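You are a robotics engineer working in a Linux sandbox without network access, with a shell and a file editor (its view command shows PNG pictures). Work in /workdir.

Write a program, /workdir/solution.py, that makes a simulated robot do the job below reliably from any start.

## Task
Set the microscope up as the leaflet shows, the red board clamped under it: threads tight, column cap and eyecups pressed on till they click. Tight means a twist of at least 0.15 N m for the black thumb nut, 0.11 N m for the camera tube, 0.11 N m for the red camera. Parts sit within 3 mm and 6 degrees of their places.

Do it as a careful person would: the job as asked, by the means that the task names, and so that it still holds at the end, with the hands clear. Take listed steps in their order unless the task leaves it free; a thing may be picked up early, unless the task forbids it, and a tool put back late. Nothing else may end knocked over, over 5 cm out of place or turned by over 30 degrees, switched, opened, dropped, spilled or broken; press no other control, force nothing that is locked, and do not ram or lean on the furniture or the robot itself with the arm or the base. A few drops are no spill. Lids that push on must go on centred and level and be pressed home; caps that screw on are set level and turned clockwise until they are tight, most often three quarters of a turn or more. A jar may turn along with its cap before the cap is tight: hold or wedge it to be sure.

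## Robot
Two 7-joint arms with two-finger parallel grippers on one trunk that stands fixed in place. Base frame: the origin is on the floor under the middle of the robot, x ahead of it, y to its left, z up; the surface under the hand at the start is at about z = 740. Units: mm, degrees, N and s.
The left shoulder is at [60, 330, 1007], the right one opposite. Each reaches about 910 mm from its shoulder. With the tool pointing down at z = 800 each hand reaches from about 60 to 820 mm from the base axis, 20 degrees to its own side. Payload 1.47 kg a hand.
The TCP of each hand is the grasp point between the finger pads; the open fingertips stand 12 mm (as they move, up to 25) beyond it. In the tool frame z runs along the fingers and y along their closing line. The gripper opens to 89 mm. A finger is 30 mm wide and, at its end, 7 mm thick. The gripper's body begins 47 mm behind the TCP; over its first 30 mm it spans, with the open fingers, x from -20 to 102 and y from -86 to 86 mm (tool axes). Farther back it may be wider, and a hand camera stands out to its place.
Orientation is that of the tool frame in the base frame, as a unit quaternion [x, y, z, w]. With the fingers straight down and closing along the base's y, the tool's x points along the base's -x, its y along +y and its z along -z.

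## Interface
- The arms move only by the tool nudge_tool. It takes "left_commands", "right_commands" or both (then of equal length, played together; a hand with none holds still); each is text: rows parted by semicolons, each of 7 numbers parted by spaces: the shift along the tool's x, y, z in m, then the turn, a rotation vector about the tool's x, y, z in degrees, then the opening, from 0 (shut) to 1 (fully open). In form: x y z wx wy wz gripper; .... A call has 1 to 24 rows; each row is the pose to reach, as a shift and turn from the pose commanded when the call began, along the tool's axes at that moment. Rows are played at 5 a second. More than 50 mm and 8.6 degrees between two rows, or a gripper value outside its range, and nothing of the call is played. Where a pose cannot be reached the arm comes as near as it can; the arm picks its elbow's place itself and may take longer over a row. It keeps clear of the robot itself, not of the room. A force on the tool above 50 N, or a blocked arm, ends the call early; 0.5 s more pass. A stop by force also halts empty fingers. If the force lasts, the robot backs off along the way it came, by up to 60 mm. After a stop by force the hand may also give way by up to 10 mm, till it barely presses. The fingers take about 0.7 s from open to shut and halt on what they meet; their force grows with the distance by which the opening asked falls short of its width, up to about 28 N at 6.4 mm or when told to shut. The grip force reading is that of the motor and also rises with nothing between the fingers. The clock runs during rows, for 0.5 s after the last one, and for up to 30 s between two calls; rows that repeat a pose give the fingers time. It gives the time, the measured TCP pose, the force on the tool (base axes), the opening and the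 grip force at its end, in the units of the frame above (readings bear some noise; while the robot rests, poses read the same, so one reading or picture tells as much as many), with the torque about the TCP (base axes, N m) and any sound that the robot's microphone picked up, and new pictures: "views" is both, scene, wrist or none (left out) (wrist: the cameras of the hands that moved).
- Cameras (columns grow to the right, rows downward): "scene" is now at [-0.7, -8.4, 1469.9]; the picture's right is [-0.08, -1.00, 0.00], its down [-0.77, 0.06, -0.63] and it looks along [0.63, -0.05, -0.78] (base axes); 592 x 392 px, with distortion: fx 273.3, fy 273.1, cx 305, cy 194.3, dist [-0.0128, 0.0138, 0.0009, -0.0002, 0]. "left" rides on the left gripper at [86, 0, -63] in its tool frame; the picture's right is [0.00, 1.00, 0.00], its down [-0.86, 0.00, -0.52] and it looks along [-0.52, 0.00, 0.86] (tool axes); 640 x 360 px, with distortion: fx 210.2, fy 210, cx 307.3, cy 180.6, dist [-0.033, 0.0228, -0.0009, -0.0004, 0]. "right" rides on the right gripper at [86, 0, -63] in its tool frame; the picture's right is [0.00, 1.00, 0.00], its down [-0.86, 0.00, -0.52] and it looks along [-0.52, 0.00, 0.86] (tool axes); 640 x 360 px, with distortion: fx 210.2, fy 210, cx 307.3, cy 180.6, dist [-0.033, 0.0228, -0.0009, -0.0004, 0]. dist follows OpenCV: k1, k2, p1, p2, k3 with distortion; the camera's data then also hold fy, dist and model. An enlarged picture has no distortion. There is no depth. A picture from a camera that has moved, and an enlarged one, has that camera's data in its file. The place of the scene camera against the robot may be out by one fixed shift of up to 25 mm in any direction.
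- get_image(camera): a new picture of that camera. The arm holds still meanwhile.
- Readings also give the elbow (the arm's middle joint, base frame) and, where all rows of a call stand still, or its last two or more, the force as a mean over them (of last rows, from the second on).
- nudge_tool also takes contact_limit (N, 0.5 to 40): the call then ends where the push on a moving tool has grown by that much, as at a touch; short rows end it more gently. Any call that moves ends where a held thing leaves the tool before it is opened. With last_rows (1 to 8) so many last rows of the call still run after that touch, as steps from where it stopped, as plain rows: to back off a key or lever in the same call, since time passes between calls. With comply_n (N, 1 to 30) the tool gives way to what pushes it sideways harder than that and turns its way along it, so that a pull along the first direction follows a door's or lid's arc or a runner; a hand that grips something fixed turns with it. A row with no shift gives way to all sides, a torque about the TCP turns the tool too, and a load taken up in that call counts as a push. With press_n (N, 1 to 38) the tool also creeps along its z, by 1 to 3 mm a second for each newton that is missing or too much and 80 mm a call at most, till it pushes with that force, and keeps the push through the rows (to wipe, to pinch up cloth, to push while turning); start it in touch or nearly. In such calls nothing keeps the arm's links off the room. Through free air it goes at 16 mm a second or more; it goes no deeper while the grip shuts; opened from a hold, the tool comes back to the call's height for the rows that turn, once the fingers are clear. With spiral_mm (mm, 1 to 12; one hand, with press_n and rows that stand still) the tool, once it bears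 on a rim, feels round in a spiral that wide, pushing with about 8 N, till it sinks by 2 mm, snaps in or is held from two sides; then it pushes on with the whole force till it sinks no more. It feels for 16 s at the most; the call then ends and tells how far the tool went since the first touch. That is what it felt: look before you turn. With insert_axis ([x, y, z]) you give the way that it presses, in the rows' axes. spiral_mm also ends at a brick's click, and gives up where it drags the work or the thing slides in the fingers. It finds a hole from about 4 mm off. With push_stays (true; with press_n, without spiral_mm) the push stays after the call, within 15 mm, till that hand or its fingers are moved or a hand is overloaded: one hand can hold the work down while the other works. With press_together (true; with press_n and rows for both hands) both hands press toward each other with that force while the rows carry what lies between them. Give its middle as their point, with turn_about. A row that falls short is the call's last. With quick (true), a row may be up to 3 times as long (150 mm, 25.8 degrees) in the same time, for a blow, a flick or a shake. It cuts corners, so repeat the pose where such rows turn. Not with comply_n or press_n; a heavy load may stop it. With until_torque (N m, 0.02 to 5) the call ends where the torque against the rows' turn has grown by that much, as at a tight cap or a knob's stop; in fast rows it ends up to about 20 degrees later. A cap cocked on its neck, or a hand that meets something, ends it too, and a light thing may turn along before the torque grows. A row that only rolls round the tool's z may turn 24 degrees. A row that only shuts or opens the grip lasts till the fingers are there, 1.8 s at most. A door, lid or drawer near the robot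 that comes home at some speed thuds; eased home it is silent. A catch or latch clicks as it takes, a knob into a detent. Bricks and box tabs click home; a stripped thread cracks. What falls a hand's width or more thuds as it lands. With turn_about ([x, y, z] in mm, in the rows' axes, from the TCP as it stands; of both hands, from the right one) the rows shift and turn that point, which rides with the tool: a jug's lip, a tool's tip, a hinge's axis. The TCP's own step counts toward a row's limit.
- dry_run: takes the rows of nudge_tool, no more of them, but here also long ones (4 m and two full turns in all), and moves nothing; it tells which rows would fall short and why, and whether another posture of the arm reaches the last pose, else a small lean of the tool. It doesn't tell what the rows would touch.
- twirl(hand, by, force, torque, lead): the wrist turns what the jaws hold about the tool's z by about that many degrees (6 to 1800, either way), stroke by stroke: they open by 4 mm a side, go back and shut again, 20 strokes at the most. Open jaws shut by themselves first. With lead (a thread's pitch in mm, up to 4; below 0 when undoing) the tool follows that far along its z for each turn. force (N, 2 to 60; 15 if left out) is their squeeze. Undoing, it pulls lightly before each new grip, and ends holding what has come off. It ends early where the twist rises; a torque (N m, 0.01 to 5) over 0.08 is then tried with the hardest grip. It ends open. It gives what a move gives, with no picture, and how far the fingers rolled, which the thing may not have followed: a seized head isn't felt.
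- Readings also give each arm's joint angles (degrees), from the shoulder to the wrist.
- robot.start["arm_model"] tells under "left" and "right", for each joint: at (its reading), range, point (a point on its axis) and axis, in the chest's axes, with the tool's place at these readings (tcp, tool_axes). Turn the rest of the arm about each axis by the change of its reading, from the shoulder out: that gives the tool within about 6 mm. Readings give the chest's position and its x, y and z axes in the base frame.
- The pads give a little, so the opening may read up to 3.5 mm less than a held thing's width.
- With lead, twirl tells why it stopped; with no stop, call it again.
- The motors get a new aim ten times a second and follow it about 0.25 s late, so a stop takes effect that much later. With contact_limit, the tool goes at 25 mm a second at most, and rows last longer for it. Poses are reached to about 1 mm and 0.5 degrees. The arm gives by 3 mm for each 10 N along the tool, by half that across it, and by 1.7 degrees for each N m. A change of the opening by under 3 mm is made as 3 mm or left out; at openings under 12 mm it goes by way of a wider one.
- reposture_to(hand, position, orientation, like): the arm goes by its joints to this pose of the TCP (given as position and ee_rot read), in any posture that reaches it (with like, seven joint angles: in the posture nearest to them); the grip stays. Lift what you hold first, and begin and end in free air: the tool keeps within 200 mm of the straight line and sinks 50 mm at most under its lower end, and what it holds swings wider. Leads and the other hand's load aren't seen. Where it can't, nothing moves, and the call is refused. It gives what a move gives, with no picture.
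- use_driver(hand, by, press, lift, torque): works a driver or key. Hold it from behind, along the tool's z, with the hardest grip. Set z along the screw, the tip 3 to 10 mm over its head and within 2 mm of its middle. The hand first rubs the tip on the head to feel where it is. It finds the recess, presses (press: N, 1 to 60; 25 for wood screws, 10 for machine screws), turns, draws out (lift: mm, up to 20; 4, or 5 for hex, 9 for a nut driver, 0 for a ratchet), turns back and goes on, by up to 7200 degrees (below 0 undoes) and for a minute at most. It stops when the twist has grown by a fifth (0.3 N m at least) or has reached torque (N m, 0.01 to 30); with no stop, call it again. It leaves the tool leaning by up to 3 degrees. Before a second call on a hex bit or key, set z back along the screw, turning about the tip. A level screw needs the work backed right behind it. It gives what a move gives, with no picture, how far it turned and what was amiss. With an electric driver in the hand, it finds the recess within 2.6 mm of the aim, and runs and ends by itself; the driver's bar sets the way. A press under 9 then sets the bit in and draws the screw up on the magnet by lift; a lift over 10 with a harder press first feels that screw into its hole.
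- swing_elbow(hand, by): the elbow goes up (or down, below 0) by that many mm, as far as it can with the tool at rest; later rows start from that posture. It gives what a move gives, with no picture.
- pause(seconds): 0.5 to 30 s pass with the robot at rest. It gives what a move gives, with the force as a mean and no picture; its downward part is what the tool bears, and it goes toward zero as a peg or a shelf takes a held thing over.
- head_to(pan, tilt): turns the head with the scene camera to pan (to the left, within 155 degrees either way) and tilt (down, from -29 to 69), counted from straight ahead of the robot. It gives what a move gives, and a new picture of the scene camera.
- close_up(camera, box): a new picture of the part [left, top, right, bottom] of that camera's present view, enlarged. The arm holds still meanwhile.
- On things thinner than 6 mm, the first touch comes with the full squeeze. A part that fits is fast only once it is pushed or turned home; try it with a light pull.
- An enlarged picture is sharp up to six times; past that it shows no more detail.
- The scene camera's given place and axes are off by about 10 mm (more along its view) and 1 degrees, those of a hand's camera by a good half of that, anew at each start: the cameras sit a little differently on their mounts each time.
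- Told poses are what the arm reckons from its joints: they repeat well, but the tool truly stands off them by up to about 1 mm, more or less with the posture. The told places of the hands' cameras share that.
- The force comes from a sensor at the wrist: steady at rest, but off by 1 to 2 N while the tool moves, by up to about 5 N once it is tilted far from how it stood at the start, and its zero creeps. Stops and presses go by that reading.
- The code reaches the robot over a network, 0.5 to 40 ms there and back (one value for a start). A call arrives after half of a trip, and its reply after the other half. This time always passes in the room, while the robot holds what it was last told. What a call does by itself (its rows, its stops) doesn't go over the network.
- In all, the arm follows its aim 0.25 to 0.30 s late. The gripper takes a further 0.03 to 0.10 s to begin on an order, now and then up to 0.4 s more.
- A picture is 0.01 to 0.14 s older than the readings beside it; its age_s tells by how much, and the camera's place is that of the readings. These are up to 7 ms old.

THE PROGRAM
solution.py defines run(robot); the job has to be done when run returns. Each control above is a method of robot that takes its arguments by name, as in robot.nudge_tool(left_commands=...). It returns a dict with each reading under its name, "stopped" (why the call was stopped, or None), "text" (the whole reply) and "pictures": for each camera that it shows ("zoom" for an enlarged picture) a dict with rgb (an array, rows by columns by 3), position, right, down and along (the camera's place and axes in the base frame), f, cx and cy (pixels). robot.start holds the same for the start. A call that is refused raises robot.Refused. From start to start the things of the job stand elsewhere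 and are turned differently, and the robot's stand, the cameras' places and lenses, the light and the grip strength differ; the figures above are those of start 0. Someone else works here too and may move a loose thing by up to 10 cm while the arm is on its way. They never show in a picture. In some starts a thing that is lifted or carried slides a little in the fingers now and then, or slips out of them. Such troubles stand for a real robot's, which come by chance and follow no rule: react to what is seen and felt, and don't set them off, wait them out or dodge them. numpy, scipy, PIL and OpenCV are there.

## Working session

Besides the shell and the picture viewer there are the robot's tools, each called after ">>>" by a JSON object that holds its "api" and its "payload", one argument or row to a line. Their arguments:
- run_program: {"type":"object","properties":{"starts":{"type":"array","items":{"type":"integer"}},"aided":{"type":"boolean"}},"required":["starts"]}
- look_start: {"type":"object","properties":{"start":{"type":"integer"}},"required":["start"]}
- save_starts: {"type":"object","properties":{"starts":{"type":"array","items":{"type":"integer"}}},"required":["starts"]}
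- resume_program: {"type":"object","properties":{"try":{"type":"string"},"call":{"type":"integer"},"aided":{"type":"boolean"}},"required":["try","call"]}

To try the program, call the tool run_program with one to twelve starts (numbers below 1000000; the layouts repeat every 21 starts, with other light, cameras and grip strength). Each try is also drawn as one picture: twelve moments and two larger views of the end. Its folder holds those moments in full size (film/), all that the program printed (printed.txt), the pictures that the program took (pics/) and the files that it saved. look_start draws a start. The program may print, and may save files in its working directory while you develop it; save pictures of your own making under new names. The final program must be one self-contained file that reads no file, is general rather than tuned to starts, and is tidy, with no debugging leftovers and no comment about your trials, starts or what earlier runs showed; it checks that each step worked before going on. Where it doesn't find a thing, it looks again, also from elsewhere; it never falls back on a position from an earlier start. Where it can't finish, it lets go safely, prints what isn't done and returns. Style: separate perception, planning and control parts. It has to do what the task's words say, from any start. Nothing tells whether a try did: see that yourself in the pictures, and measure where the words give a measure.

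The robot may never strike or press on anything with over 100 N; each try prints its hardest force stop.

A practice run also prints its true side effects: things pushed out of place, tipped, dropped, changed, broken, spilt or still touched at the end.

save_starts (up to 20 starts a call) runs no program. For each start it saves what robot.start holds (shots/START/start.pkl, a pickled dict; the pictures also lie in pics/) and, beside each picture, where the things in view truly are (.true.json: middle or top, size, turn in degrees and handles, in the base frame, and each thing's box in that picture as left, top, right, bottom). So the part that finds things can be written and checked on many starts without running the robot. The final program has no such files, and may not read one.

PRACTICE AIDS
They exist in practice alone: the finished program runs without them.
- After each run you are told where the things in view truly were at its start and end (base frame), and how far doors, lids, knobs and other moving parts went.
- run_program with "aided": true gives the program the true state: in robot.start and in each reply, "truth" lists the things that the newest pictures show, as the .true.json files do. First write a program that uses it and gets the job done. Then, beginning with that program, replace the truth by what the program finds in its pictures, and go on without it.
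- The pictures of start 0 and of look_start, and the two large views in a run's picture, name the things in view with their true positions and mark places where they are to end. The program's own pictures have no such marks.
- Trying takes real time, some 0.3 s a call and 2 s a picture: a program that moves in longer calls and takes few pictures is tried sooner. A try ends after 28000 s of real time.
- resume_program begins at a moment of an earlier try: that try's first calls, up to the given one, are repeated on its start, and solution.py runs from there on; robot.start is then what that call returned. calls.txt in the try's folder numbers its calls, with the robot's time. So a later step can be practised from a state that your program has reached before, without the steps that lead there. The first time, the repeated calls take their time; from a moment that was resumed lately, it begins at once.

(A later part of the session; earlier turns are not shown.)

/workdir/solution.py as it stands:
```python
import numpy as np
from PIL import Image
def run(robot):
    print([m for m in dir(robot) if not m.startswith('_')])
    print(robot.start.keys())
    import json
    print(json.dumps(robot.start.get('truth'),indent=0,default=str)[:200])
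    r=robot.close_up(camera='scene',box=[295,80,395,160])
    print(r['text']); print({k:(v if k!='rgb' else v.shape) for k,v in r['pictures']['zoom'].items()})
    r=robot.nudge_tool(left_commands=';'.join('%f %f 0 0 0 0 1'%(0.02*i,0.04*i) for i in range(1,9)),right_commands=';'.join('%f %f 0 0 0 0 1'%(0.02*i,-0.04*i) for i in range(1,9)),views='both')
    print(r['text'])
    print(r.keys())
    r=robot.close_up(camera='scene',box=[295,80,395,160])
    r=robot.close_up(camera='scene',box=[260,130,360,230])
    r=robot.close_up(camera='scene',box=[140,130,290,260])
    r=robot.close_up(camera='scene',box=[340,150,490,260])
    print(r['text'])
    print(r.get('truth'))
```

View /workdir/runs/003_start1/film.png

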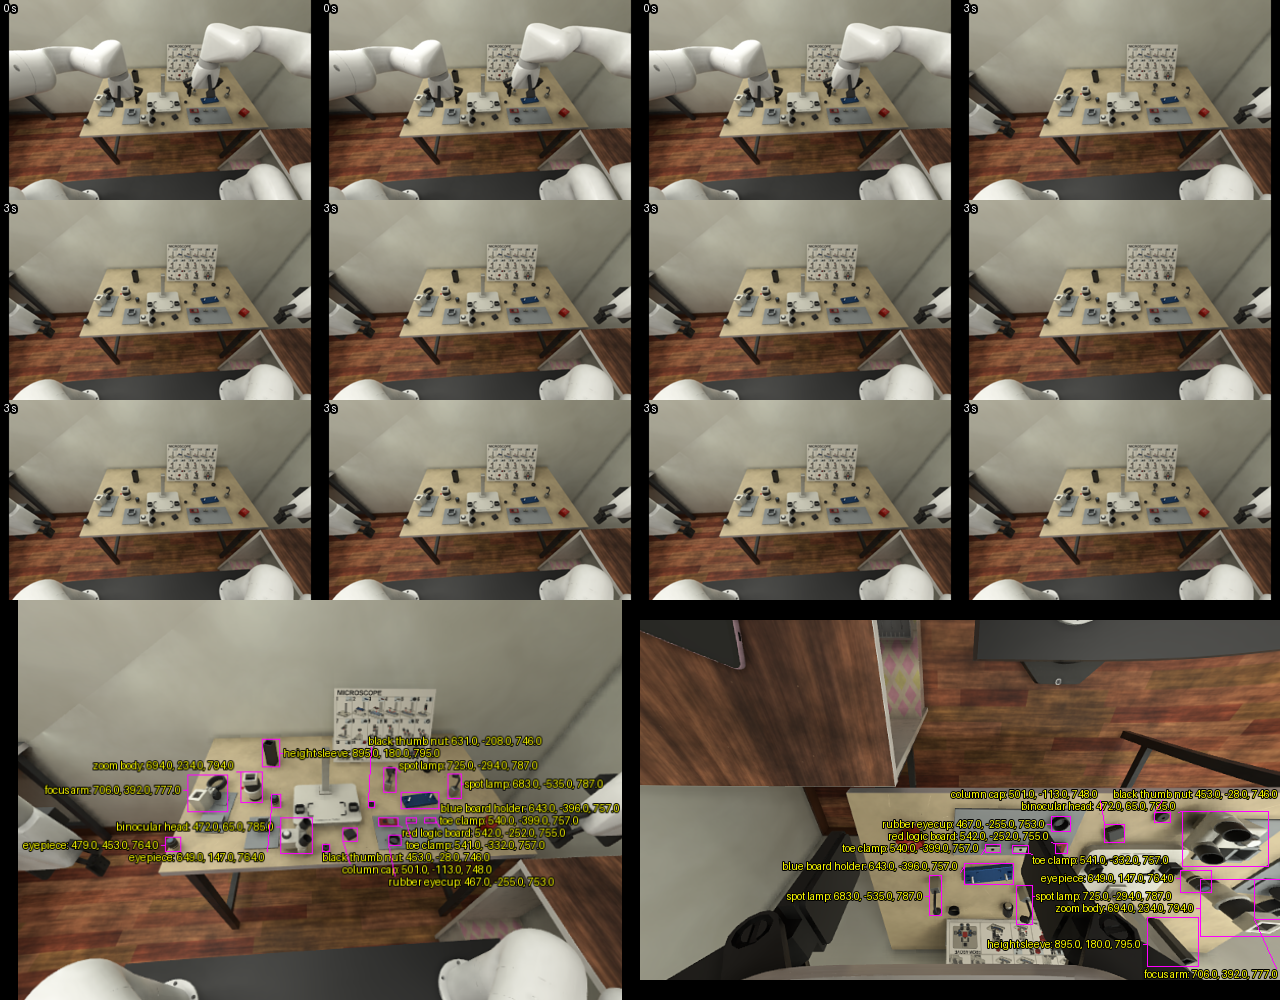

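View /workdir/runs/003_start1/pics/003_zoom.png

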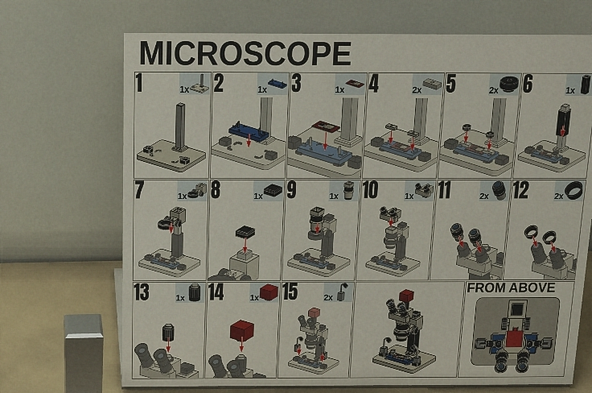

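View /workdir/runs/003_start1/pics/004_zoom.png

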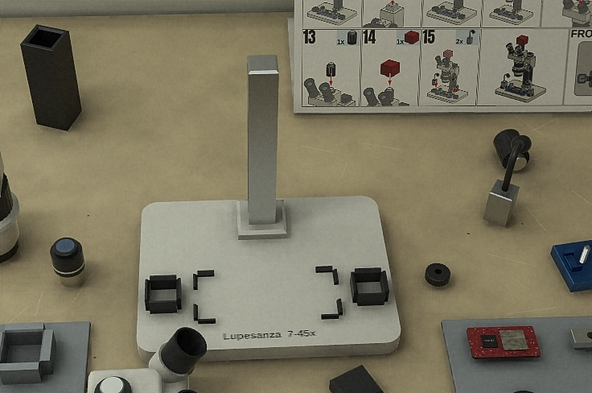

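View /workdir/runs/003_start1/pics/005_zoom.png

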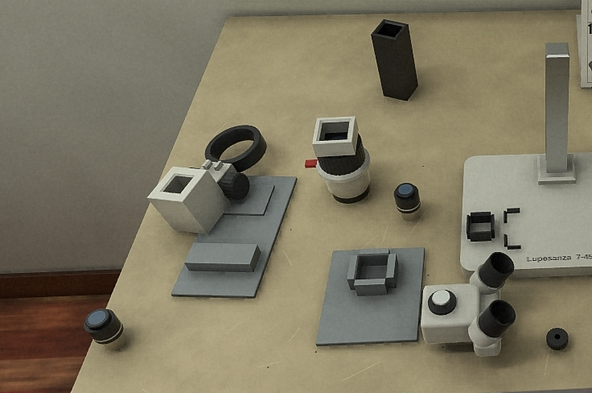

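View /workdir/runs/003_start1/pics/006_zoom.png

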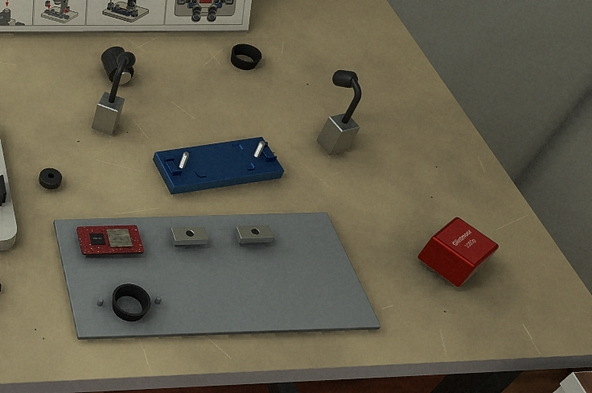

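```bash
cd /workdir; cat > /tmp/a.py <<'EOF'
import json,glob,pickle
import numpy as np
from PIL import Image
for s in range(20):
    th={}
    for c in ['scene','left','right']:
        for t in json.load(open(f'shots/{s}/pics/000_{c}.true.json'))['things']:
            th[(t['name'],tuple(t['centre']))]=t
    print(s,len(th))
    for k,t in th.items():
        print('    ',t['name'],t['centre'],t['size'],t['yaw'],t['tilt'],t['foot_top_z'],[ (a,b) for a,b in t.items() if a not in('name','centre','size','yaw','tilt','foot_top_z','box')]) if s in(2,3,4,5) else None
ims=[]
for s in range(20):
    d=pickle.load(open(f'shots/{s}/start.pkl','rb'))
    ims.append(d['pictures']['scene']['rgb'][40:300,90:530])
    print(s,d['left_position'],d['right_position'],d['head pan, tilt'],d['chest position'],d['pictures']['scene']['f'],d['pictures']['left']['f'],d['pictures']['right']['f'])
Image.fromarray(np.vstack([np.hstack(ims[i*4:i*4+4]) for i in range(5)])).save('/tmp/all.png')
EOF
python3 /tmp/a.py
```

```text
0 16
1 16
2 16
     blue board holder [674.0, -278.0, 757.0] [128.0, 52.0, 35.0] -94.0 0 [740.0, 775.0] []
     red logic board [551.0, -235.0, 755.0] [62.0, 34.0, 4.0] -86.0 0 [753.0, 757.0] []
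     toe clamp [556.0, -315.0, 757.0] [34.0, 16.0, 8.0] -86.0 0 [753.0, 761.0] []
     toe clamp [561.0, -382.0, 757.0] [34.0, 16.0, 8.0] -86.0 0 [753.0, 761.0] []
     height sleeve [778.0, 52.0, 795.0] [38.0, 38.0, 110.0] -73.0 0 [740.0, 850.0] []
     focus arm [805.0, 246.0, 778.0] [82.0, 160.0, 60.0] -13.0 6 [739.0, 816.0] []
     zoom body [565.0, 347.0, 794.0] [64.0, 78.0, 108.0] 59.0 0 [740.0, 848.0] []
     binocular head [461.0, 166.0, 791.0] [98.0, 99.0, 90.0] 91.0 0 [746.0, 836.0] []
     eyepiece [719.0, 421.0, 764.0] [29.0, 29.0, 48.0] -67.0 0 [740.0, 788.0] []
     eyepiece [486.0, 84.0, 764.0] [29.0, 29.0, 48.0] -172.0 0 [740.0, 788.0] []
     spot lamp [661.0, -416.0, 787.0] [49.0, 24.0, 93.0] 69.0 0 [740.0, 833.0] []
     spot lamp [833.0, -246.0, 787.0] [49.0, 24.0, 93.0] -89.0 0 [740.0, 833.0] []
     black thumb nut [508.0, -527.0, 746.0] [24.0, 24.0, 13.0] 90.0 0 [740.0, 753.0] []
     black thumb nut [477.0, -5.0, 746.0] [24.0, 24.0, 13.0] -38.0 0 [740.0, 753.0] []
     column cap [438.0, -294.0, 752.0] [34.0, 34.0, 16.0] 0.0 13 [740.0, 763.0] []
     rubber eyecup [452.0, -124.0, 747.0] [36.0, 36.0, 14.0] -32.0 0 [740.0, 754.0] []
3 16
     blue board holder [664.0, -289.0, 757.0] [128.0, 52.0, 35.0] 93.0 0 [740.0, 775.0] []
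     red logic board [543.0, -279.0, 755.0] [62.0, 34.0, 4.0] -91.0 0 [753.0, 757.0] []
     toe clamp [542.0, -359.0, 757.0] [34.0, 16.0, 8.0] -91.0 0 [753.0, 761.0] []
     toe clamp [541.0, -426.0, 757.0] [34.0, 16.0, 8.0] -91.0 0 [753.0, 761.0] []
     height sleeve [829.0, -50.0, 795.0] [38.0, 38.0, 110.0] -96.0 0 [740.0, 850.0] []
     focus arm [767.0, 360.0, 776.0] [82.0, 160.0, 60.0] -154.0 9 [737.0, 816.0] []
     zoom body [807.0, 111.0, 794.0] [64.0, 78.0, 108.0] -121.0 0 [740.0, 848.0] []
     binocular head [582.0, 142.0, 791.0] [98.0, 99.0, 90.0] -90.0 0 [746.0, 837.0] []
     eyepiece [527.0, 351.0, 764.0] [29.0, 29.0, 48.0] 125.0 0 [740.0, 788.0] []
     eyepiece [466.0, 31.0, 764.0] [29.0, 29.0, 48.0] 20.0 0 [740.0, 788.0] []
     spot lamp [625.0, -517.0, 787.0] [49.0, 24.0, 93.0] 112.0 0 [740.0, 833.0] []
     spot lamp [689.0, -449.0, 787.0] [49.0, 24.0, 93.0] 176.0 0 [740.0, 833.0] []
     black thumb nut [748.0, -421.0, 746.0] [24.0, 24.0, 13.0] -15.0 0 [740.0, 753.0] []
     black thumb nut [776.0, -151.0, 746.0] [24.0, 24.0, 13.0] 100.0 0 [740.0, 753.0] []
     column cap [489.0, -458.0, 754.0] [34.0, 34.0, 16.0] -56.0 0 [746.0, 762.0] []
     rubber eyecup [767.0, -275.0, 747.0] [36.0, 36.0, 14.0] 138.0 0 [740.0, 754.0] []
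4 16
     blue board holder [829.0, -121.0, 757.0] [128.0, 52.0, 35.0] 76.0 0 [740.0, 775.0] []
     red logic board [552.0, -345.0, 755.0] [62.0, 34.0, 4.0] -90.0 0 [753.0, 757.0] []
     toe clamp [552.0, -425.0, 757.0] [34.0, 16.0, 8.0] -90.0 0 [753.0, 761.0] []
     toe clamp [552.0, -492.0, 757.0] [34.0, 16.0, 8.0] -90.0 0 [753.0, 761.0] []
     height sleeve [839.0, 51.0, 795.0] [38.0, 38.0, 110.0] 84.0 0 [740.0, 850.0] []
     focus arm [679.0, 296.0, 776.0] [82.0, 160.0, 60.0] -70.0 5 [739.0, 813.0] []
     zoom body [658.0, 96.0, 794.0] [64.0, 78.0, 108.0] 144.0 0 [740.0, 848.0] []
     binocular head [470.0, 234.0, 785.0] [98.0, 99.0, 90.0] 5.0 0 [740.0, 831.0] []
     eyepiece [530.0, 367.0, 764.0] [29.0, 29.0, 48.0] -53.0 0 [740.0, 788.0] []
     eyepiece [494.0, -143.0, 764.0] [29.0, 29.0, 48.0] 101.0 0 [740.0, 788.0] []
     spot lamp [630.0, -304.0, 787.0] [49.0, 24.0, 93.0] -46.0 0 [740.0, 833.0] []
     spot lamp [676.0, -464.0, 787.0] [49.0, 24.0, 93.0] 81.0 0 [740.0, 833.0] []
     black thumb nut [450.0, -648.0, 746.0] [24.0, 24.0, 13.0] -46.0 0 [740.0, 753.0] []
     black thumb nut [743.0, -295.0, 746.0] [24.0, 24.0, 13.0] -150.0 0 [740.0, 753.0] []
     column cap [744.0, -534.0, 748.0] [34.0, 34.0, 16.0] 57.0 0 [740.0, 756.0] []
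     rubber eyecup [490.0, -513.0, 753.0] [36.0, 36.0, 14.0] -69.0 0 [746.0, 760.0] []
5 16
     blue board holder [725.0, -346.0, 757.0] [128.0, 52.0, 35.0] 0.0 0 [740.0, 775.0] []
     red logic board [552.0, -145.0, 755.0] [62.0, 34.0, 4.0] -90.0 0 [753.0, 757.0] []
     toe clamp [552.0, -225.0, 757.0] [34.0, 16.0, 8.0] -90.0 0 [753.0, 761.0] []
     toe clamp [552.0, -292.0, 757.0] [34.0, 16.0, 8.0] -90.0 0 [753.0, 761.0] []
     height sleeve [892.0, 304.0, 795.0] [38.0, 38.0, 110.0] -135.0 0 [740.0, 850.0] []
     focus arm [825.0, 484.0, 776.0] [82.0, 160.0, 60.0] -122.0 9 [737.0, 816.0] []
     zoom body [708.0, 327.0, 794.0] [64.0, 78.0, 108.0] 105.0 0 [740.0, 848.0] []
     binocular head [538.0, 270.0, 791.0] [98.0, 99.0, 90.0] -18.0 0 [746.0, 837.0] []
     eyepiece [411.0, 343.0, 764.0] [29.0, 29.0, 48.0] 30.0 0 [740.0, 788.0] []
     eyepiece [448.0, 455.0, 764.0] [29.0, 29.0, 48.0] -108.0 0 [740.0, 788.0] []
     spot lamp [664.0, -179.0, 787.0] [49.0, 24.0, 93.0] 174.0 0 [740.0, 833.0] []
     spot lamp [726.0, -268.0, 787.0] [49.0, 24.0, 93.0] 81.0 0 [740.0, 833.0] []
     black thumb nut [442.0, -358.0, 750.0] [24.0, 24.0, 13.0] 27.0 47 [734.0, 765.0] []
     black thumb nut [844.0, -24.0, 746.0] [24.0, 24.0, 13.0] -34.0 0 [740.0, 753.0] []
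     column cap [416.0, -309.0, 748.0] [34.0, 34.0, 16.0] 176.0 0 [740.0, 756.0] []
     rubber eyecup [438.0, -19.0, 747.0] [36.0, 36.0, 14.0] 168.0 0 [740.0, 754.0] []
6 16
7 16
8 16
9 16
10 16
11 16
12 16
13 16
14 16
15 16
16 16
17 16
18 16
19 16
0 [343.8, 186.5, 1105.4] [437.0, -152.6, 1016.5] [-4.8, 50.8] [0.0, -0.0, 1006.9] 273.3 210.2 210.2
1 [437.3, 151.6, 998.4] [420.9, -193.0, 1054.7] [-2.5, 48.2] [0.1, 0.2, 1007.1] 250.7 210.2 210.2
2 [381.4, 87.7, 1101.6] [395.0, -241.1, 1100.8] [-1.7, 50.1] [-0.1, 0.1, 1007.1] 248.6 210.2 210.2
3 [388.1, 51.8, 1050.5] [441.0, -325.2, 1064.3] [-4.5, 48.4] [0.0, 0.0, 1007.1] 223.5 210.2 210.2
4 [379.6, 96.3, 1096.2] [388.9, -251.6, 1074.9] [-10.4, 49.8] [0.1, 0.1, 1007.0] 312.9 210.2 210.2
5 [444.6, 128.5, 997.1] [392.1, -246.0, 1097.5] [-1.1, 49.6] [0.1, -0.1, 1006.9] 264.4 210.2 210.2
6 [429.6, 172.4, 1073.8] [410.5, -213.0, 1043.3] [-2.2, 49.8] [-0.1, 0.0, 1006.9] 276.1 210.2 210.2
7 [434.2, 160.0, 1060.0] [421.9, -255.1, 1104.6] [-6.1, 50.6] [0.0, -0.0, 1007.0] 297.6 210.2 210.2
8 [445.5, 125.6, 1006.4] [469.5, -337.3, 1050.7] [0.6, 50.7] [-0.0, 0.0, 1007.2] 310.1 210.2 210.2
9 [429.2, 172.4, 1023.7] [411.6, -211.7, 1047.9] [-0.6, 49.2] [0.0, -0.0, 1007.0] 265.4 210.2 210.2
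10 [455.9, 78.9, 1000.8] [511.5, -370.1, 1002.8] [-3.9, 49.6] [0.1, -0.0, 1006.8] 248.6 210.2 210.2
11 [372.4, 120.0, 1094.1] [411.5, -212.5, 1079.7] [5.3, 49.0] [0.2, 0.1, 1007.1] 260.6 210.2 210.2
12 [413.9, 208.1, 1093.4] [445.6, -251.0, 1009.9] [-0.5, 48.8] [0.1, -0.0, 1007.2] 245.2 210.2 210.2
13 [430.7, 169.4, 1037.8] [438.6, -148.2, 1009.3] [2.1, 48.6] [0.1, -0.1, 1006.9] 300.7 210.2 210.2
14 [423.1, 187.8, 1084.3] [418.3, -198.6, 1016.4] [1.3, 49.7] [0.1, -0.2, 1007.1] 255.2 210.2 210.2
15 [475.5, 243.4, 1008.4] [412.0, -210.6, 1070.5] [-6.4, 50.4] [-0.0, 0.1, 1007.0] 231.2 210.2 210.2
16 [388.6, 46.3, 1081.8] [472.8, -440.4, 1051.5] [-11.6, 50.0] [0.1, -0.1, 1007.0] 284.6 210.2 210.2
17 [432.4, 164.4, 1019.9] [432.3, -165.5, 1075.0] [-0.1, 50.6] [0.1, -0.0, 1006.9] 251.3 210.2 210.2
18 [421.3, 192.5, 1052.8] [420.0, -194.1, 1029.2] [-4.0, 48.3] [0.0, -0.1, 1006.9] 225.4 210.2 210.2
19 [487.1, 219.5, 998.9] [472.5, -287.3, 1011.2] [-3.3, 50.5] [-0.0, -0.1, 1007.1] 236.8 210.2 210.2
```

View /tmp/all.png

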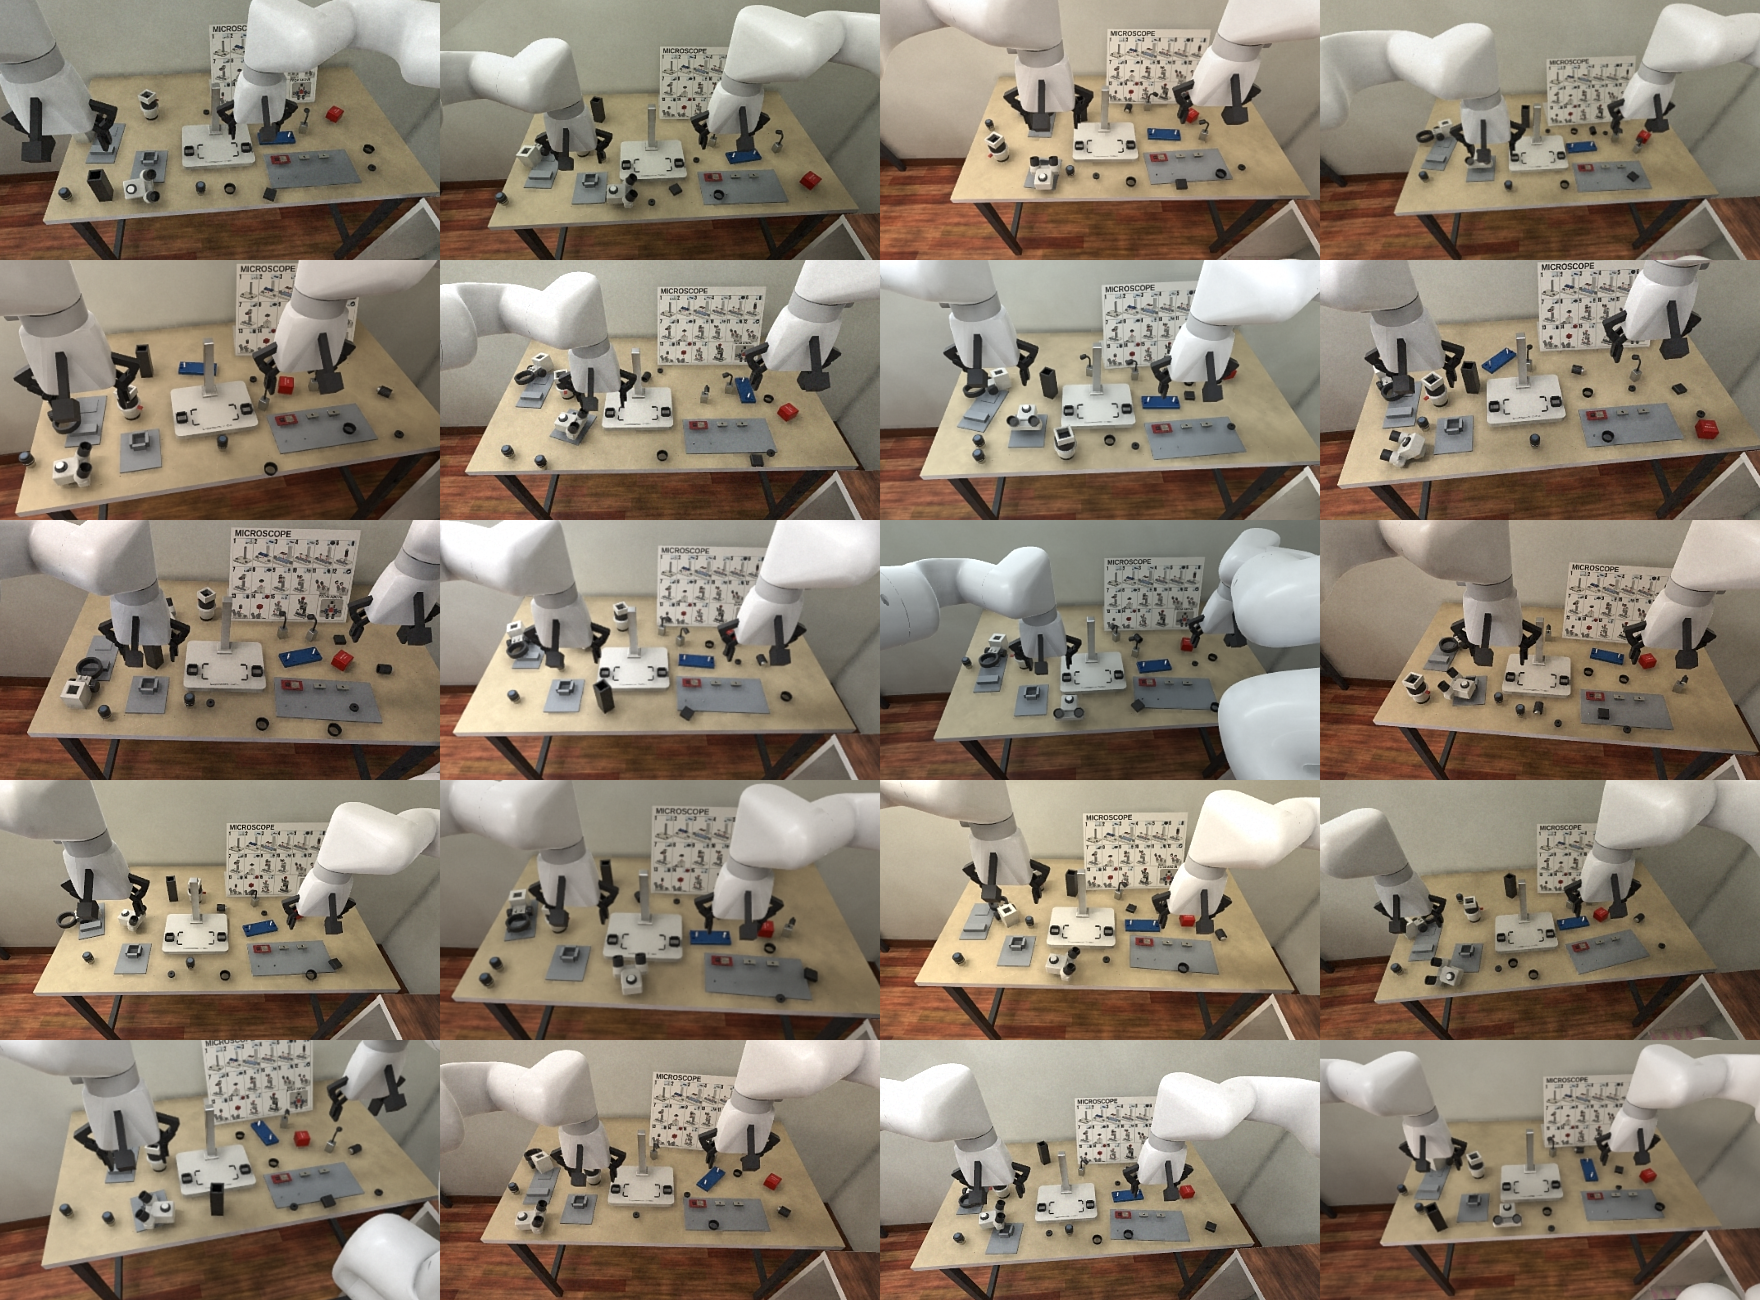

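```bash
cd /workdir; cat > /tmp/a.py <<'EOF'
import json,glob,pickle,collections
import numpy as np
T=collections.defaultdict(list)
for s in range(20):
    th={}
    for c in ['scene','left','right']:
        for t in json.load(open(f'shots/{s}/pics/000_{c}.true.json'))['things']:
            th[(t['name'],tuple(t['centre']))]=t
    for k,t in th.items(): T[t['name']].append((s,t))
for n,l in T.items():
    print(n, set(tuple(t['size']) for s,t in l))
    print('  '+' | '.join('%d:%d,%d,%d y%d%s'%(s,*t['centre'],t['yaw'],' T%d'%t['tilt'] if t['tilt'] else '') for s,t in l))
EOF
python3 /tmp/a.py
```

```text
blue board holder {(128.0, 52.0, 35.0)}
  0:656,-306,757 y-91 | 1:643,-396,757 y98 | 2:674,-278,757 y-94 | 3:664,-289,757 y93 | 4:829,-121,757 y76 | 5:725,-346,757 y0 | 6:645,-261,757 y-92 | 7:838,36,757 y-46 | 8:682,-283,757 y106 | 9:674,-164,757 y-96 | 10:655,-285,757 y-86 | 11:763,-206,757 y-103 | 12:662,-189,757 y-76 | 13:641,-151,757 y-89 | 14:652,-165,757 y-90 | 15:667,-243,757 y-84 | 16:788,-361,757 y-168 | 17:683,-212,757 y-41 | 18:656,-198,757 y-87 | 19:699,-293,757 y-180
red logic board {(62.0, 34.0, 4.0)}
  0:552,-295,755 y-90 | 1:542,-252,755 y-91 | 2:551,-235,755 y-86 | 3:543,-279,755 y-91 | 4:552,-345,755 y-90 | 5:552,-145,755 y-90 | 6:526,-242,755 y-87 | 7:545,-255,755 y-90 | 8:563,-238,755 y-93 | 9:568,-135,755 y-93 | 10:570,-239,755 y-96 | 11:552,-145,755 y-90 | 12:555,-181,755 y-87 | 13:544,-178,755 y-93 | 14:568,-163,755 y-94 | 15:535,-244,755 y-80 | 16:552,-345,755 y-90 | 17:552,-145,755 y-90 | 18:551,-161,755 y-96 | 19:547,-284,755 y-91
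toe clamp {(34.0, 16.0, 8.0)}
  0:552,-375,757 y-90 | 0:552,-442,757 y-90 | 1:541,-332,757 y-91 | 1:540,-399,757 y-91 | 2:556,-315,757 y-86 | 2:561,-382,757 y-86 | 3:542,-359,757 y-91 | 3:541,-426,757 y-91 | 4:552,-425,757 y-90 | 4:552,-492,757 y-90 | 5:552,-225,757 y-90 | 5:552,-292,757 y-90 | 6:531,-321,757 y-87 | 6:534,-388,757 y-87 | 7:545,-335,757 y-90 | 7:544,-402,757 y-90 | 8:559,-318,757 y-93 | 8:556,-385,757 y-93 | 9:564,-215,757 y-93 | 9:560,-282,757 y-93 | 10:563,-319,757 y-96 | 10:556,-386,757 y-96 | 11:552,-225,757 y-90 | 11:552,-292,757 y-90 | 12:559,-261,757 y-87 | 12:562,-328,757 y-87 | 13:541,-258,757 y-93 | 13:538,-324,757 y-93 | 14:563,-243,757 y-94 | 14:558,-310,757 y-94 | 15:548,-323,757 y-80 | 15:560,-389,757 y-80 | 16:552,-425,757 y-90 | 16:552,-492,757 y-90 | 17:552,-225,757 y-90 | 17:552,-292,757 y-90 | 18:542,-240,757 y-96 | 18:535,-307,757 y-96 | 19:546,-364,757 y-91 | 19:545,-431,757 y-91
height sleeve {(38.0, 38.0, 110.0)}
  0:465,262,795 y3 | 1:895,180,795 y159 | 2:778,52,795 y-73 | 3:829,-50,795 y-96 | 4:839,51,795 y84 | 5:892,304,795 y-135 | 6:705,124,795 y-29 | 7:707,126,795 y168 | 8:646,176,795 y-30 | 9:482,142,795 y39 | 10:762,152,795 y176 | 11:890,215,795 y94 | 12:846,168,795 y-171 | 13:894,216,795 y-171 | 14:836,111,795 y-14 | 15:884,8,795 y139 | 16:478,-119,795 y-14 | 17:839,275,795 y-102 | 18:919,167,795 y-149 | 19:450,287,795 y-61
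focus arm {(82.0, 160.0, 60.0)}
  0:771,369,774 y81 T5 | 1:706,392,777 y71 T10 | 2:805,246,778 y-13 T6 | 3:767,360,776 y-154 T9 | 4:679,296,776 y-70 T5 | 5:825,484,776 y-122 T9 | 6:733,351,776 y-152 T9 | 7:742,398,774 y-65 T5 | 8:552,363,776 y85 T4 | 9:750,493,777 y-74 T8 | 10:747,349,777 y-102 T5 | 11:782,400,775 y-135 T6 | 12:713,530,779 y-152 T4 | 13:701,485,780 y-76 | 14:710,370,770 y129 | 15:721,386,776 y40 T9 | 16:829,211,774 y-94 T5 | 17:762,496,770 y133 T10 | 18:703,452,780 y-90 | 19:798,322,771 y51 T9
zoom body {(64.0, 78.0, 108.0)}
  0:820,143,794 y-128 | 1:694,234,794 y2 | 2:565,347,794 y59 | 3:807,111,794 y-121 | 4:658,96,794 y144 | 5:708,327,794 y105 | 6:460,64,794 y-73 | 7:658,237,794 y44 | 8:879,27,794 y-51 | 9:873,117,794 y-62 | 10:699,232,794 y-5 | 11:496,443,794 y165 | 12:829,62,794 y169 | 13:666,340,794 y174 | 14:857,256,794 y126 | 15:743,166,794 y-174 | 16:701,38,794 y-113 | 17:668,247,794 y-108 | 18:706,337,794 y15 | 19:703,180,794 y-63
binocular head {(98.0, 99.0, 90.0)}
  0:458,147,785 y8 T35 | 1:472,65,785 y0 | 2:461,166,791 y91 | 3:582,142,791 y-90 | 4:470,234,785 y5 | 5:538,270,791 y-18 | 6:553,186,791 y-92 | 7:474,301,776 y169 T38 | 8:819,166,785 y118 | 9:766,269,785 y145 | 10:451,44,785 y-91 | 11:524,320,791 y171 | 12:685,306,785 y-19 | 13:462,84,785 y100 | 14:446,109,785 y-9 | 15:449,240,785 y153 T35 | 16:475,56,791 y171 | 17:452,407,785 y6 | 18:547,322,791 y11 | 19:449,49,785 y-88
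eyepiece {(29.0, 29.0, 48.0)}
  0:463,372,764 y115 | 0:453,-24,764 y3 | 1:479,453,764 y7 | 1:649,147,764 y-34 | 2:719,421,764 y-67 | 2:486,84,764 y-172 | 3:527,351,764 y125 | 3:466,31,764 y20 | 4:530,367,764 y-53 | 4:494,-143,764 y101 | 5:411,343,764 y30 | 5:448,455,764 y-108 | 6:490,324,764 y-8 | 6:438,312,764 y139 | 7:558,266,764 y-91 | 7:462,-56,764 y123 | 8:492,57,764 y-37 | 8:447,279,764 y157 | 9:638,314,764 y-17 | 9:505,428,764 y-155 | 10:702,445,764 y175 | 11:503,181,764 y-21 | 11:461,102,764 y-6 | 12:513,427,764 y126 | 12:486,73,764 y-67 | 13:494,481,764 y106 | 13:437,485,764 y-10 | 14:469,454,764 y46 | 14:641,253,764 y-152 | 15:855,242,764 y-45 | 15:498,422,764 y-118 | 16:548,321,764 y-42 | 16:495,197,764 y-145 | 17:775,320,764 y175 | 17:596,531,764 y-83 | 18:487,48,764 y74 | 18:482,436,764 y-99 | 19:606,454,764 y10 | 19:513,366,764 y147
spot lamp {(49.0, 24.0, 93.0)}
  0:700,-414,787 y-12 | 0:781,-247,787 y-15 | 1:683,-535,787 y14 | 1:725,-294,787 y-32 | 2:661,-416,787 y69 | 2:833,-246,787 y-89 | 3:625,-517,787 y112 | 3:689,-449,787 y176 | 4:630,-304,787 y-46 | 4:676,-464,787 y81 | 5:664,-179,787 y174 | 5:726,-268,787 y81 | 6:778,-176,787 y89 | 6:810,-8,787 y74 | 7:798,-69,787 y-20 | 7:709,-422,787 y22 | 8:783,-326,787 y37 | 8:793,-232,787 y18 | 9:825,-56,787 y-114 | 9:759,-120,787 y-138 | 10:731,-211,787 y59 | 10:817,-143,787 y122 | 11:603,-433,787 y157 | 11:838,34,787 y-178 | 12:795,-173,787 y119 | 12:662,-468,787 y-159 | 13:738,-179,787 y118 | 13:659,-393,787 y158 | 14:806,-91,787 y-124 | 14:734,-229,787 y94 | 15:771,-340,787 y173 | 15:779,-259,787 y-51 | 16:804,-442,787 y163 | 16:662,-570,787 y-53 | 17:792,12,787 y-148 | 17:799,-238,787 y-48 | 18:808,-21,787 y-115 | 18:819,-300,787 y24 | 19:815,-140,787 y36 | 19:764,-367,787 y140
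black thumb nut {(24.0, 24.0, 13.0)}
  0:814,-65,746 y-76 | 0:498,-590,746 y148 | 1:453,-28,746 y-55 | 1:631,-208,746 y43 | 2:508,-527,746 y90 | 2:477,-5,746 y-38 | 3:748,-421,746 y-15 | 3:776,-151,746 y100 | 4:450,-648,746 y-46 | 4:743,-295,746 y-150 | 5:442,-358,750 y27 T47 | 5:844,-24,746 y-34 | 6:467,-148,746 y-95 | 6:525,-468,752 y-103 | 7:649,-402,746 y-46 | 7:521,-582,746 y150 | 8:498,0,746 y97 | 8:489,-402,752 y-105 | 9:669,-316,746 y92 | 9:714,-281,746 y-86 | 10:504,-540,746 y101 | 10:657,-451,746 y-7 | 11:433,-237,746 y-130 | 11:437,-21,746 y-96 | 12:744,-217,746 y-90 | 12:456,137,746 y-18 | 13:427,-324,750 y-27 T47 | 13:811,-44,746 y-78 | 14:492,-28,746 y-95 | 14:784,-278,746 y13 | 15:474,69,746 y-68 | 15:511,-559,746 y-20 | 16:439,-346,747 y135 T8 | 16:439,-624,746 y179 | 17:500,75,746 y95 | 17:596,-110,747 y-74 T7 | 18:492,123,746 y79 | 18:733,-167,746 y-179 | 19:416,-100,746 y3 | 19:589,-391,749 y163 T28
column cap {(34.0, 34.0, 16.0)}
  0:426,-233,748 y-29 | 1:501,-113,748 y-153 | 2:438,-294,752 y0 T13 | 3:489,-458,754 y-56 | 4:744,-534,748 y57 | 5:416,-309,748 y176 | 6:673,-373,748 y82 | 7:631,-560,748 y-164 | 8:766,-430,748 y0 | 9:449,-109,752 y143 T9 | 10:472,-188,752 y-147 T13 | 11:482,-167,754 y-2 | 12:489,-428,753 y-66 T15 | 13:507,-429,752 y72 T11 | 14:745,-131,748 y-27 | 15:721,-437,748 y-63 | 16:436,-454,752 y-84 T13 | 17:794,-375,748 y-62 | 18:474,-486,748 y55 | 19:693,-423,748 y67
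rubber eyecup {(36.0, 36.0, 14.0)}
  0:578,-616,747 y32 | 1:467,-255,753 y91 | 2:452,-124,747 y-32 | 3:767,-275,747 y138 | 4:490,-513,753 y-69 | 5:438,-19,747 y168 | 6:491,-71,747 y-46 | 7:646,-250,747 y-105 | 8:434,-140,747 y-4 | 9:513,-440,747 y-84 | 10:687,-534,747 y-16 | 10:447,-451,753 y173 | 11:645,-256,747 y18 | 12:450,-43,747 y91 | 13:774,-266,747 y87 | 14:461,-278,753 y52 | 15:436,-54,747 y107 | 16:792,-267,747 y7 | 17:462,-191,753 y77 | 18:460,-166,753 y-121 | 19:488,-92,747 y48
```

```bash
mkdir -p /workdir/dev && cd /workdir/dev; cat > xcore.py <<'EOF'
import numpy as np, pickle, time
from scipy.spatial.transform import Rotation as Rot
def pose(p,R=np.eye(3)):
    T=np.eye(4); T[:3,:3]=R; T[:3,3]=p; return T
def inv(T):
    return pose(-T[:3,:3].T@T[:3,3],T[:3,:3].T)
def rot(axis,deg):
    a={'x':[1,0,0],'y':[0,1,0],'z':[0,0,1]}[axis] if isinstance(axis,str) else axis
    a=np.array(a,float); return Rot.from_rotvec(a/np.linalg.norm(a)*np.radians(deg)).as_matrix()
DOWN=np.diag([-1.,1,-1])
CAM=pose([86,0,-63],np.array([[0,1,0],[-0.8567,0,-0.5157],[-0.5157,0,0.8567]]).T)
def down(p,yaw=0,pitch=0):
    return pose(p,rot('z',yaw)@rot('y',-pitch)@DOWN)
def look_pose(target,dist,yaw,elev):
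    "tool pose whose camera looks at target from dist, heading yaw, elev deg below horizontal"
    R=rot('z',yaw)@rot('y',elev-58.95)@DOWN
    al=R@CAM[:3,2]
    c=np.array(target)-dist*al
    return pose(c-R@CAM[:3,3],R)
class X:
    def __init__(s,robot):
        s.r=robot; s.last=robot.start; s.g={'left':1.,'right':1.}; s.log=[]
    def T(s,h):
        return pose(s.last[h+'_position'],Rot.from_quat(s.last[h+'_ee_rot']).as_matrix())
    def call(s,name,**k):
        r=getattr(s.r,name)(**k)
        if 'left_position' in r: s.last=r
        return r
    def move(s,h,T,g=None,step=45,astep=8,hold=0,**k):
        if g is not None: s.g[h]=g
        while True:
            D=inv(s.T(h))@T; t=D[:3,3]; w=Rot.from_matrix(D[:3,:3]).as_rotvec(degrees=True)
            n=int(max(1,np.ceil(np.linalg.norm(t)/step),np.ceil(np.linalg.norm(w)/astep)))
            m=min(n,24-hold)
            fr=[i/n for i in range(1,m+1)]+[m/n]*hold
            rows=';'.join(' '.join('%.5f'%v for v in [*(t*f/1000),*(w*f),s.g[h]]) for f in fr)
            r=s.call('nudge_tool',**{h+'_commands':rows},**k)
            if m==n or r['stopped']: break
        E=inv(s.T(h))@T
        e=np.linalg.norm(E[:3,3]); a=np.degrees(Rot.from_matrix(E[:3,:3]).magnitude())
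        if r['stopped'] or e>3 or a>2: print('move',h,np.round(T[:3,3]),'err %.1f %.1f'%(e,a),r['stopped'])
        return r
    def pic(s,cam,box=None,tag=''):
        r=s.call('get_image',camera=cam) if box is None else s.call('close_up',camera=cam,box=[int(round(b)) for b in box])
        p=dict(list(r['pictures'].values())[0]); p['cam']=cam; p['tag']=tag; p['box']=box
        p['state']={k:v for k,v in s.last.items() if k not in('pictures','text')}
        s.log.append(p); return p
    def save(s,name='log.pkl'):
        pickle.dump(s.log,open(name,'wb'))
    def zoom(s,h,z,c=(307,180),tag=''):
        w,hh=320/z,180/z
        return s.pic(h,[c[0]-w,c[1]-hh,c[0]+w,c[1]+hh],tag)
    def park(s):
        s.move('left',down([280,470,1050])); s.move('right',down([280,-470,1050]))
EOF
cat > mk.sh <<'EOF'
#!/bin/bash
cat /workdir/dev/xcore.py "$@" > /workdir/solution.py
EOF
chmod +x mk.sh
python3 - <<'EOF'
import json,numpy as np
c=json.load(open('/workdir/runs/003_start1/pics/003_zoom.json'))
def bp(c,u,v,z):
    d=np.array(c['along'])+np.array(c['right'])*(u-c['cx'])/c['f']+np.array(c['down'])*(v-c['cy'])/c['f']
    p=np.array(c['position']); return p+d*(z-p[2])/d[2]
print(bp(c,122,386,745),bp(c,572,385,745))
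p=bp(c,122,386,745)
for z in (900,950,1000,1050): print(z,bp(c,125,34,z))
c=json.load(open('/workdir/runs/003_start1/pics/004_zoom.json'))
for u,v in[(137,350),(402,342),(142,203),(380,196),(262,230)]: print(bp(c,u,v,760))
for z in (900,950,1000): print(z,bp(c,263,63,z))
EOF
```

```text
[868.59371853 -62.75141301 745.        ] [ 851.89009322 -475.99073713  745.        ]
900 [1239.2978758   -84.45016811  900.        ]
950 [1131.77370428  -77.50425926  950.        ]
1000 [1024.24953276  -70.55835042 1000.        ]
1050 [ 916.72536124  -63.61244157 1050.        ]
[530.38835683  97.23678147 760.        ]
[ 528.83735514 -141.49382637  760.        ]
[716.14416281 101.5119256  760.        ]
[ 715.569884  -142.9629302  760.       ]
[672.93168983 -19.874307   760.        ]
900 [758.9222426  -25.26321135 900.        ]
950 [693.18439964 -23.46578517 950.        ]
1000 [ 627.44655669  -21.66835899 1000.        ]
```

```bash
cd /workdir/dev; cat > e1.py <<'EOF'
def run(robot):
    x=X(robot); x.park()
    for y in (-170,-370):
      for z in (960,830):
        x.move('right',look_pose([900,y,z],300,0,25))
        x.pic('right')
        for c in [(250,140),(370,140),(250,220),(370,220)]:
            x.zoom('right',4,c)
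    x.save()
EOF
./mk.sh e1.py
```

```text
(no output)
```

>>> {"api": "run_program", "payload": {
  "starts": [1]
}}

```text
start 1: the program ran to its end; ended at 14 s after 26 calls; force stops 0; side effects: none; picture: runs/004_start1/film.png
truly, at the start (base frame, mm): blue board holder middle [643.0, -396.0, 757.0], turned 98.0 degrees; red logic board middle [542.0, -252.0, 755.0], turned -91.0 degrees; toe clamp middle [541.0, -332.0, 757.0], turned -91.0 degrees; toe clamp middle [540.0, -399.0, 757.0], turned -91.0 degrees; height sleeve middle [895.0, 180.0, 795.0], turned 159.0 degrees; focus arm middle [706.0, 392.0, 777.0], turned 71.0 degrees; zoom body middle [694.0, 234.0, 794.0], turned 2.0 degrees; binocular head middle [472.0, 65.0, 785.0], turned 0.0 degrees; eyepiece middle [479.0, 453.0, 764.0], turned 7.0 degrees; eyepiece middle [649.0, 147.0, 764.0], turned -34.0 degrees; spot lamp middle [683.0, -535.0, 787.0], turned 14.0 degrees; spot lamp middle [725.0, -294.0, 787.0], turned -32.0 degrees; black thumb nut middle [453.0, -28.0, 746.0], turned -55.0 degrees; black thumb nut middle [631.0, -208.0, 746.0], turned 43.0 degrees; column cap middle [501.0, -113.0, 748.0], turned -153.0 degrees; rubber eyecup middle [467.0, -255.0, 753.0], turned 91.0 degrees
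truly, at the end (base frame, mm): blue board holder middle [643.0, -396.0, 757.0], turned 98.0 degrees; red logic board middle [542.0, -252.0, 755.0], turned -91.0 degrees; toe clamp middle [541.0, -332.0, 757.0], turned -91.0 degrees; toe clamp middle [540.0, -399.0, 757.0], turned -91.0 degrees; height sleeve middle [895.0, 180.0, 795.0], turned 159.0 degrees; focus arm middle [706.0, 392.0, 777.0], turned 71.0 degrees; zoom body middle [694.0, 234.0, 794.0], turned 2.0 degrees; binocular head middle [472.0, 65.0, 785.0], turned 0.0 degrees; eyepiece middle [479.0, 453.0, 764.0], turned 7.0 degrees; eyepiece middle [649.0, 147.0, 764.0], turned -34.0 degrees; spot lamp middle [683.0, -535.0, 787.0], turned 14.0 degrees; spot lamp middle [725.0, -294.0, 787.0], turned -32.0 degrees; black thumb nut middle [453.0, -28.0, 746.0], turned -55.0 degrees; black thumb nut middle [631.0, -208.0, 746.0], turned 43.0 degrees; column cap middle [501.0, -113.0, 748.0], turned -153.0 degrees; rubber eyecup middle [467.0, -255.0, 753.0], turned 91.0 degrees
```

```bash
cd /workdir; ls runs/004_start1 runs/004_start1/pics | grep -v json | tr '\n' ' '; cat runs/004_start1/printed.txt
cat > dev/mont.py <<'EOF'
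import sys,numpy as np
from PIL import Image
def mont(files,cols,out='/tmp/m.png',scale=1):
    ims=[Image.open(f).convert('RGB') if isinstance(f,str) else Image.fromarray(f) for f in files]
    w=max(i.width for i in ims); h=max(i.height for i in ims)
    rows=(len(ims)+cols-1)//cols
    M=Image.new('RGB',(w*cols,h*rows))
    for k,i in enumerate(ims): M.paste(i,((k%cols)*w,(k//cols)*h))
    if scale!=1: M=M.resize((int(M.width*scale),int(M.height*scale)),Image.LANCZOS)
    M.save(out)
if __name__=='__main__':
    import glob
    d=sys.argv[1]; cols=int(sys.argv[2])
    fs=[]
    for n in sys.argv[3:]:
        fs+=sorted(glob.glob(f'/workdir/runs/{int(d):03d}_*/pics/{int(n):03d}_*.png'))
    mont(fs,cols)
EOF
python3 dev/mont.py 4 2 2 3 4 5
```

```text
runs/004_start1: calls.txt film film.png log.pkl pics printed.txt solution.py  runs/004_start1/pics: 000_left.png 000_right.png 000_scene.png 005_right.png 006_zoom.png 007_zoom.png 008_zoom.png 009_zoom.png 011_right.png 012_zoom.png 013_zoom.png 014_zoom.png 015_zoom.png 017_right.png 018_zoom.png 019_zoom.png 020_zoom.png 021_zoom.png 024_right.png 025_zoom.png 026_zoom.png 027_zoom.png 028_zoom.png 
```

View /tmp/m.png

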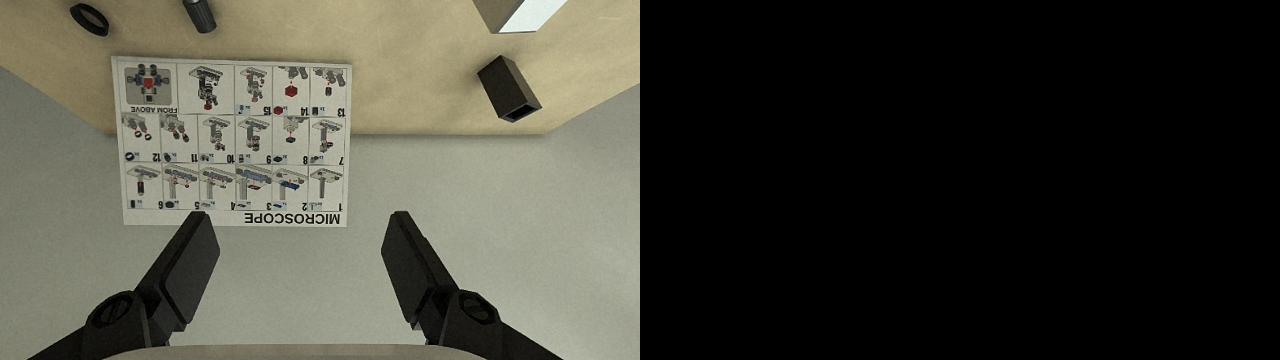

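```bash
cd /workdir; python3 - <<'EOF'
import sys; sys.path.insert(0,'dev')
from mont import mont
import numpy as np
from PIL import Image
f=lambda n:np.array(Image.open(f'runs/004_start1/pics/{n:03d}_zoom.png').convert('RGB'))[::-1,::-1].copy()
mont([f(n) for n in (9,8,21,20,7,6,19,18,13,12,26,25)],4)
EOF
```

```text
(no output)
```

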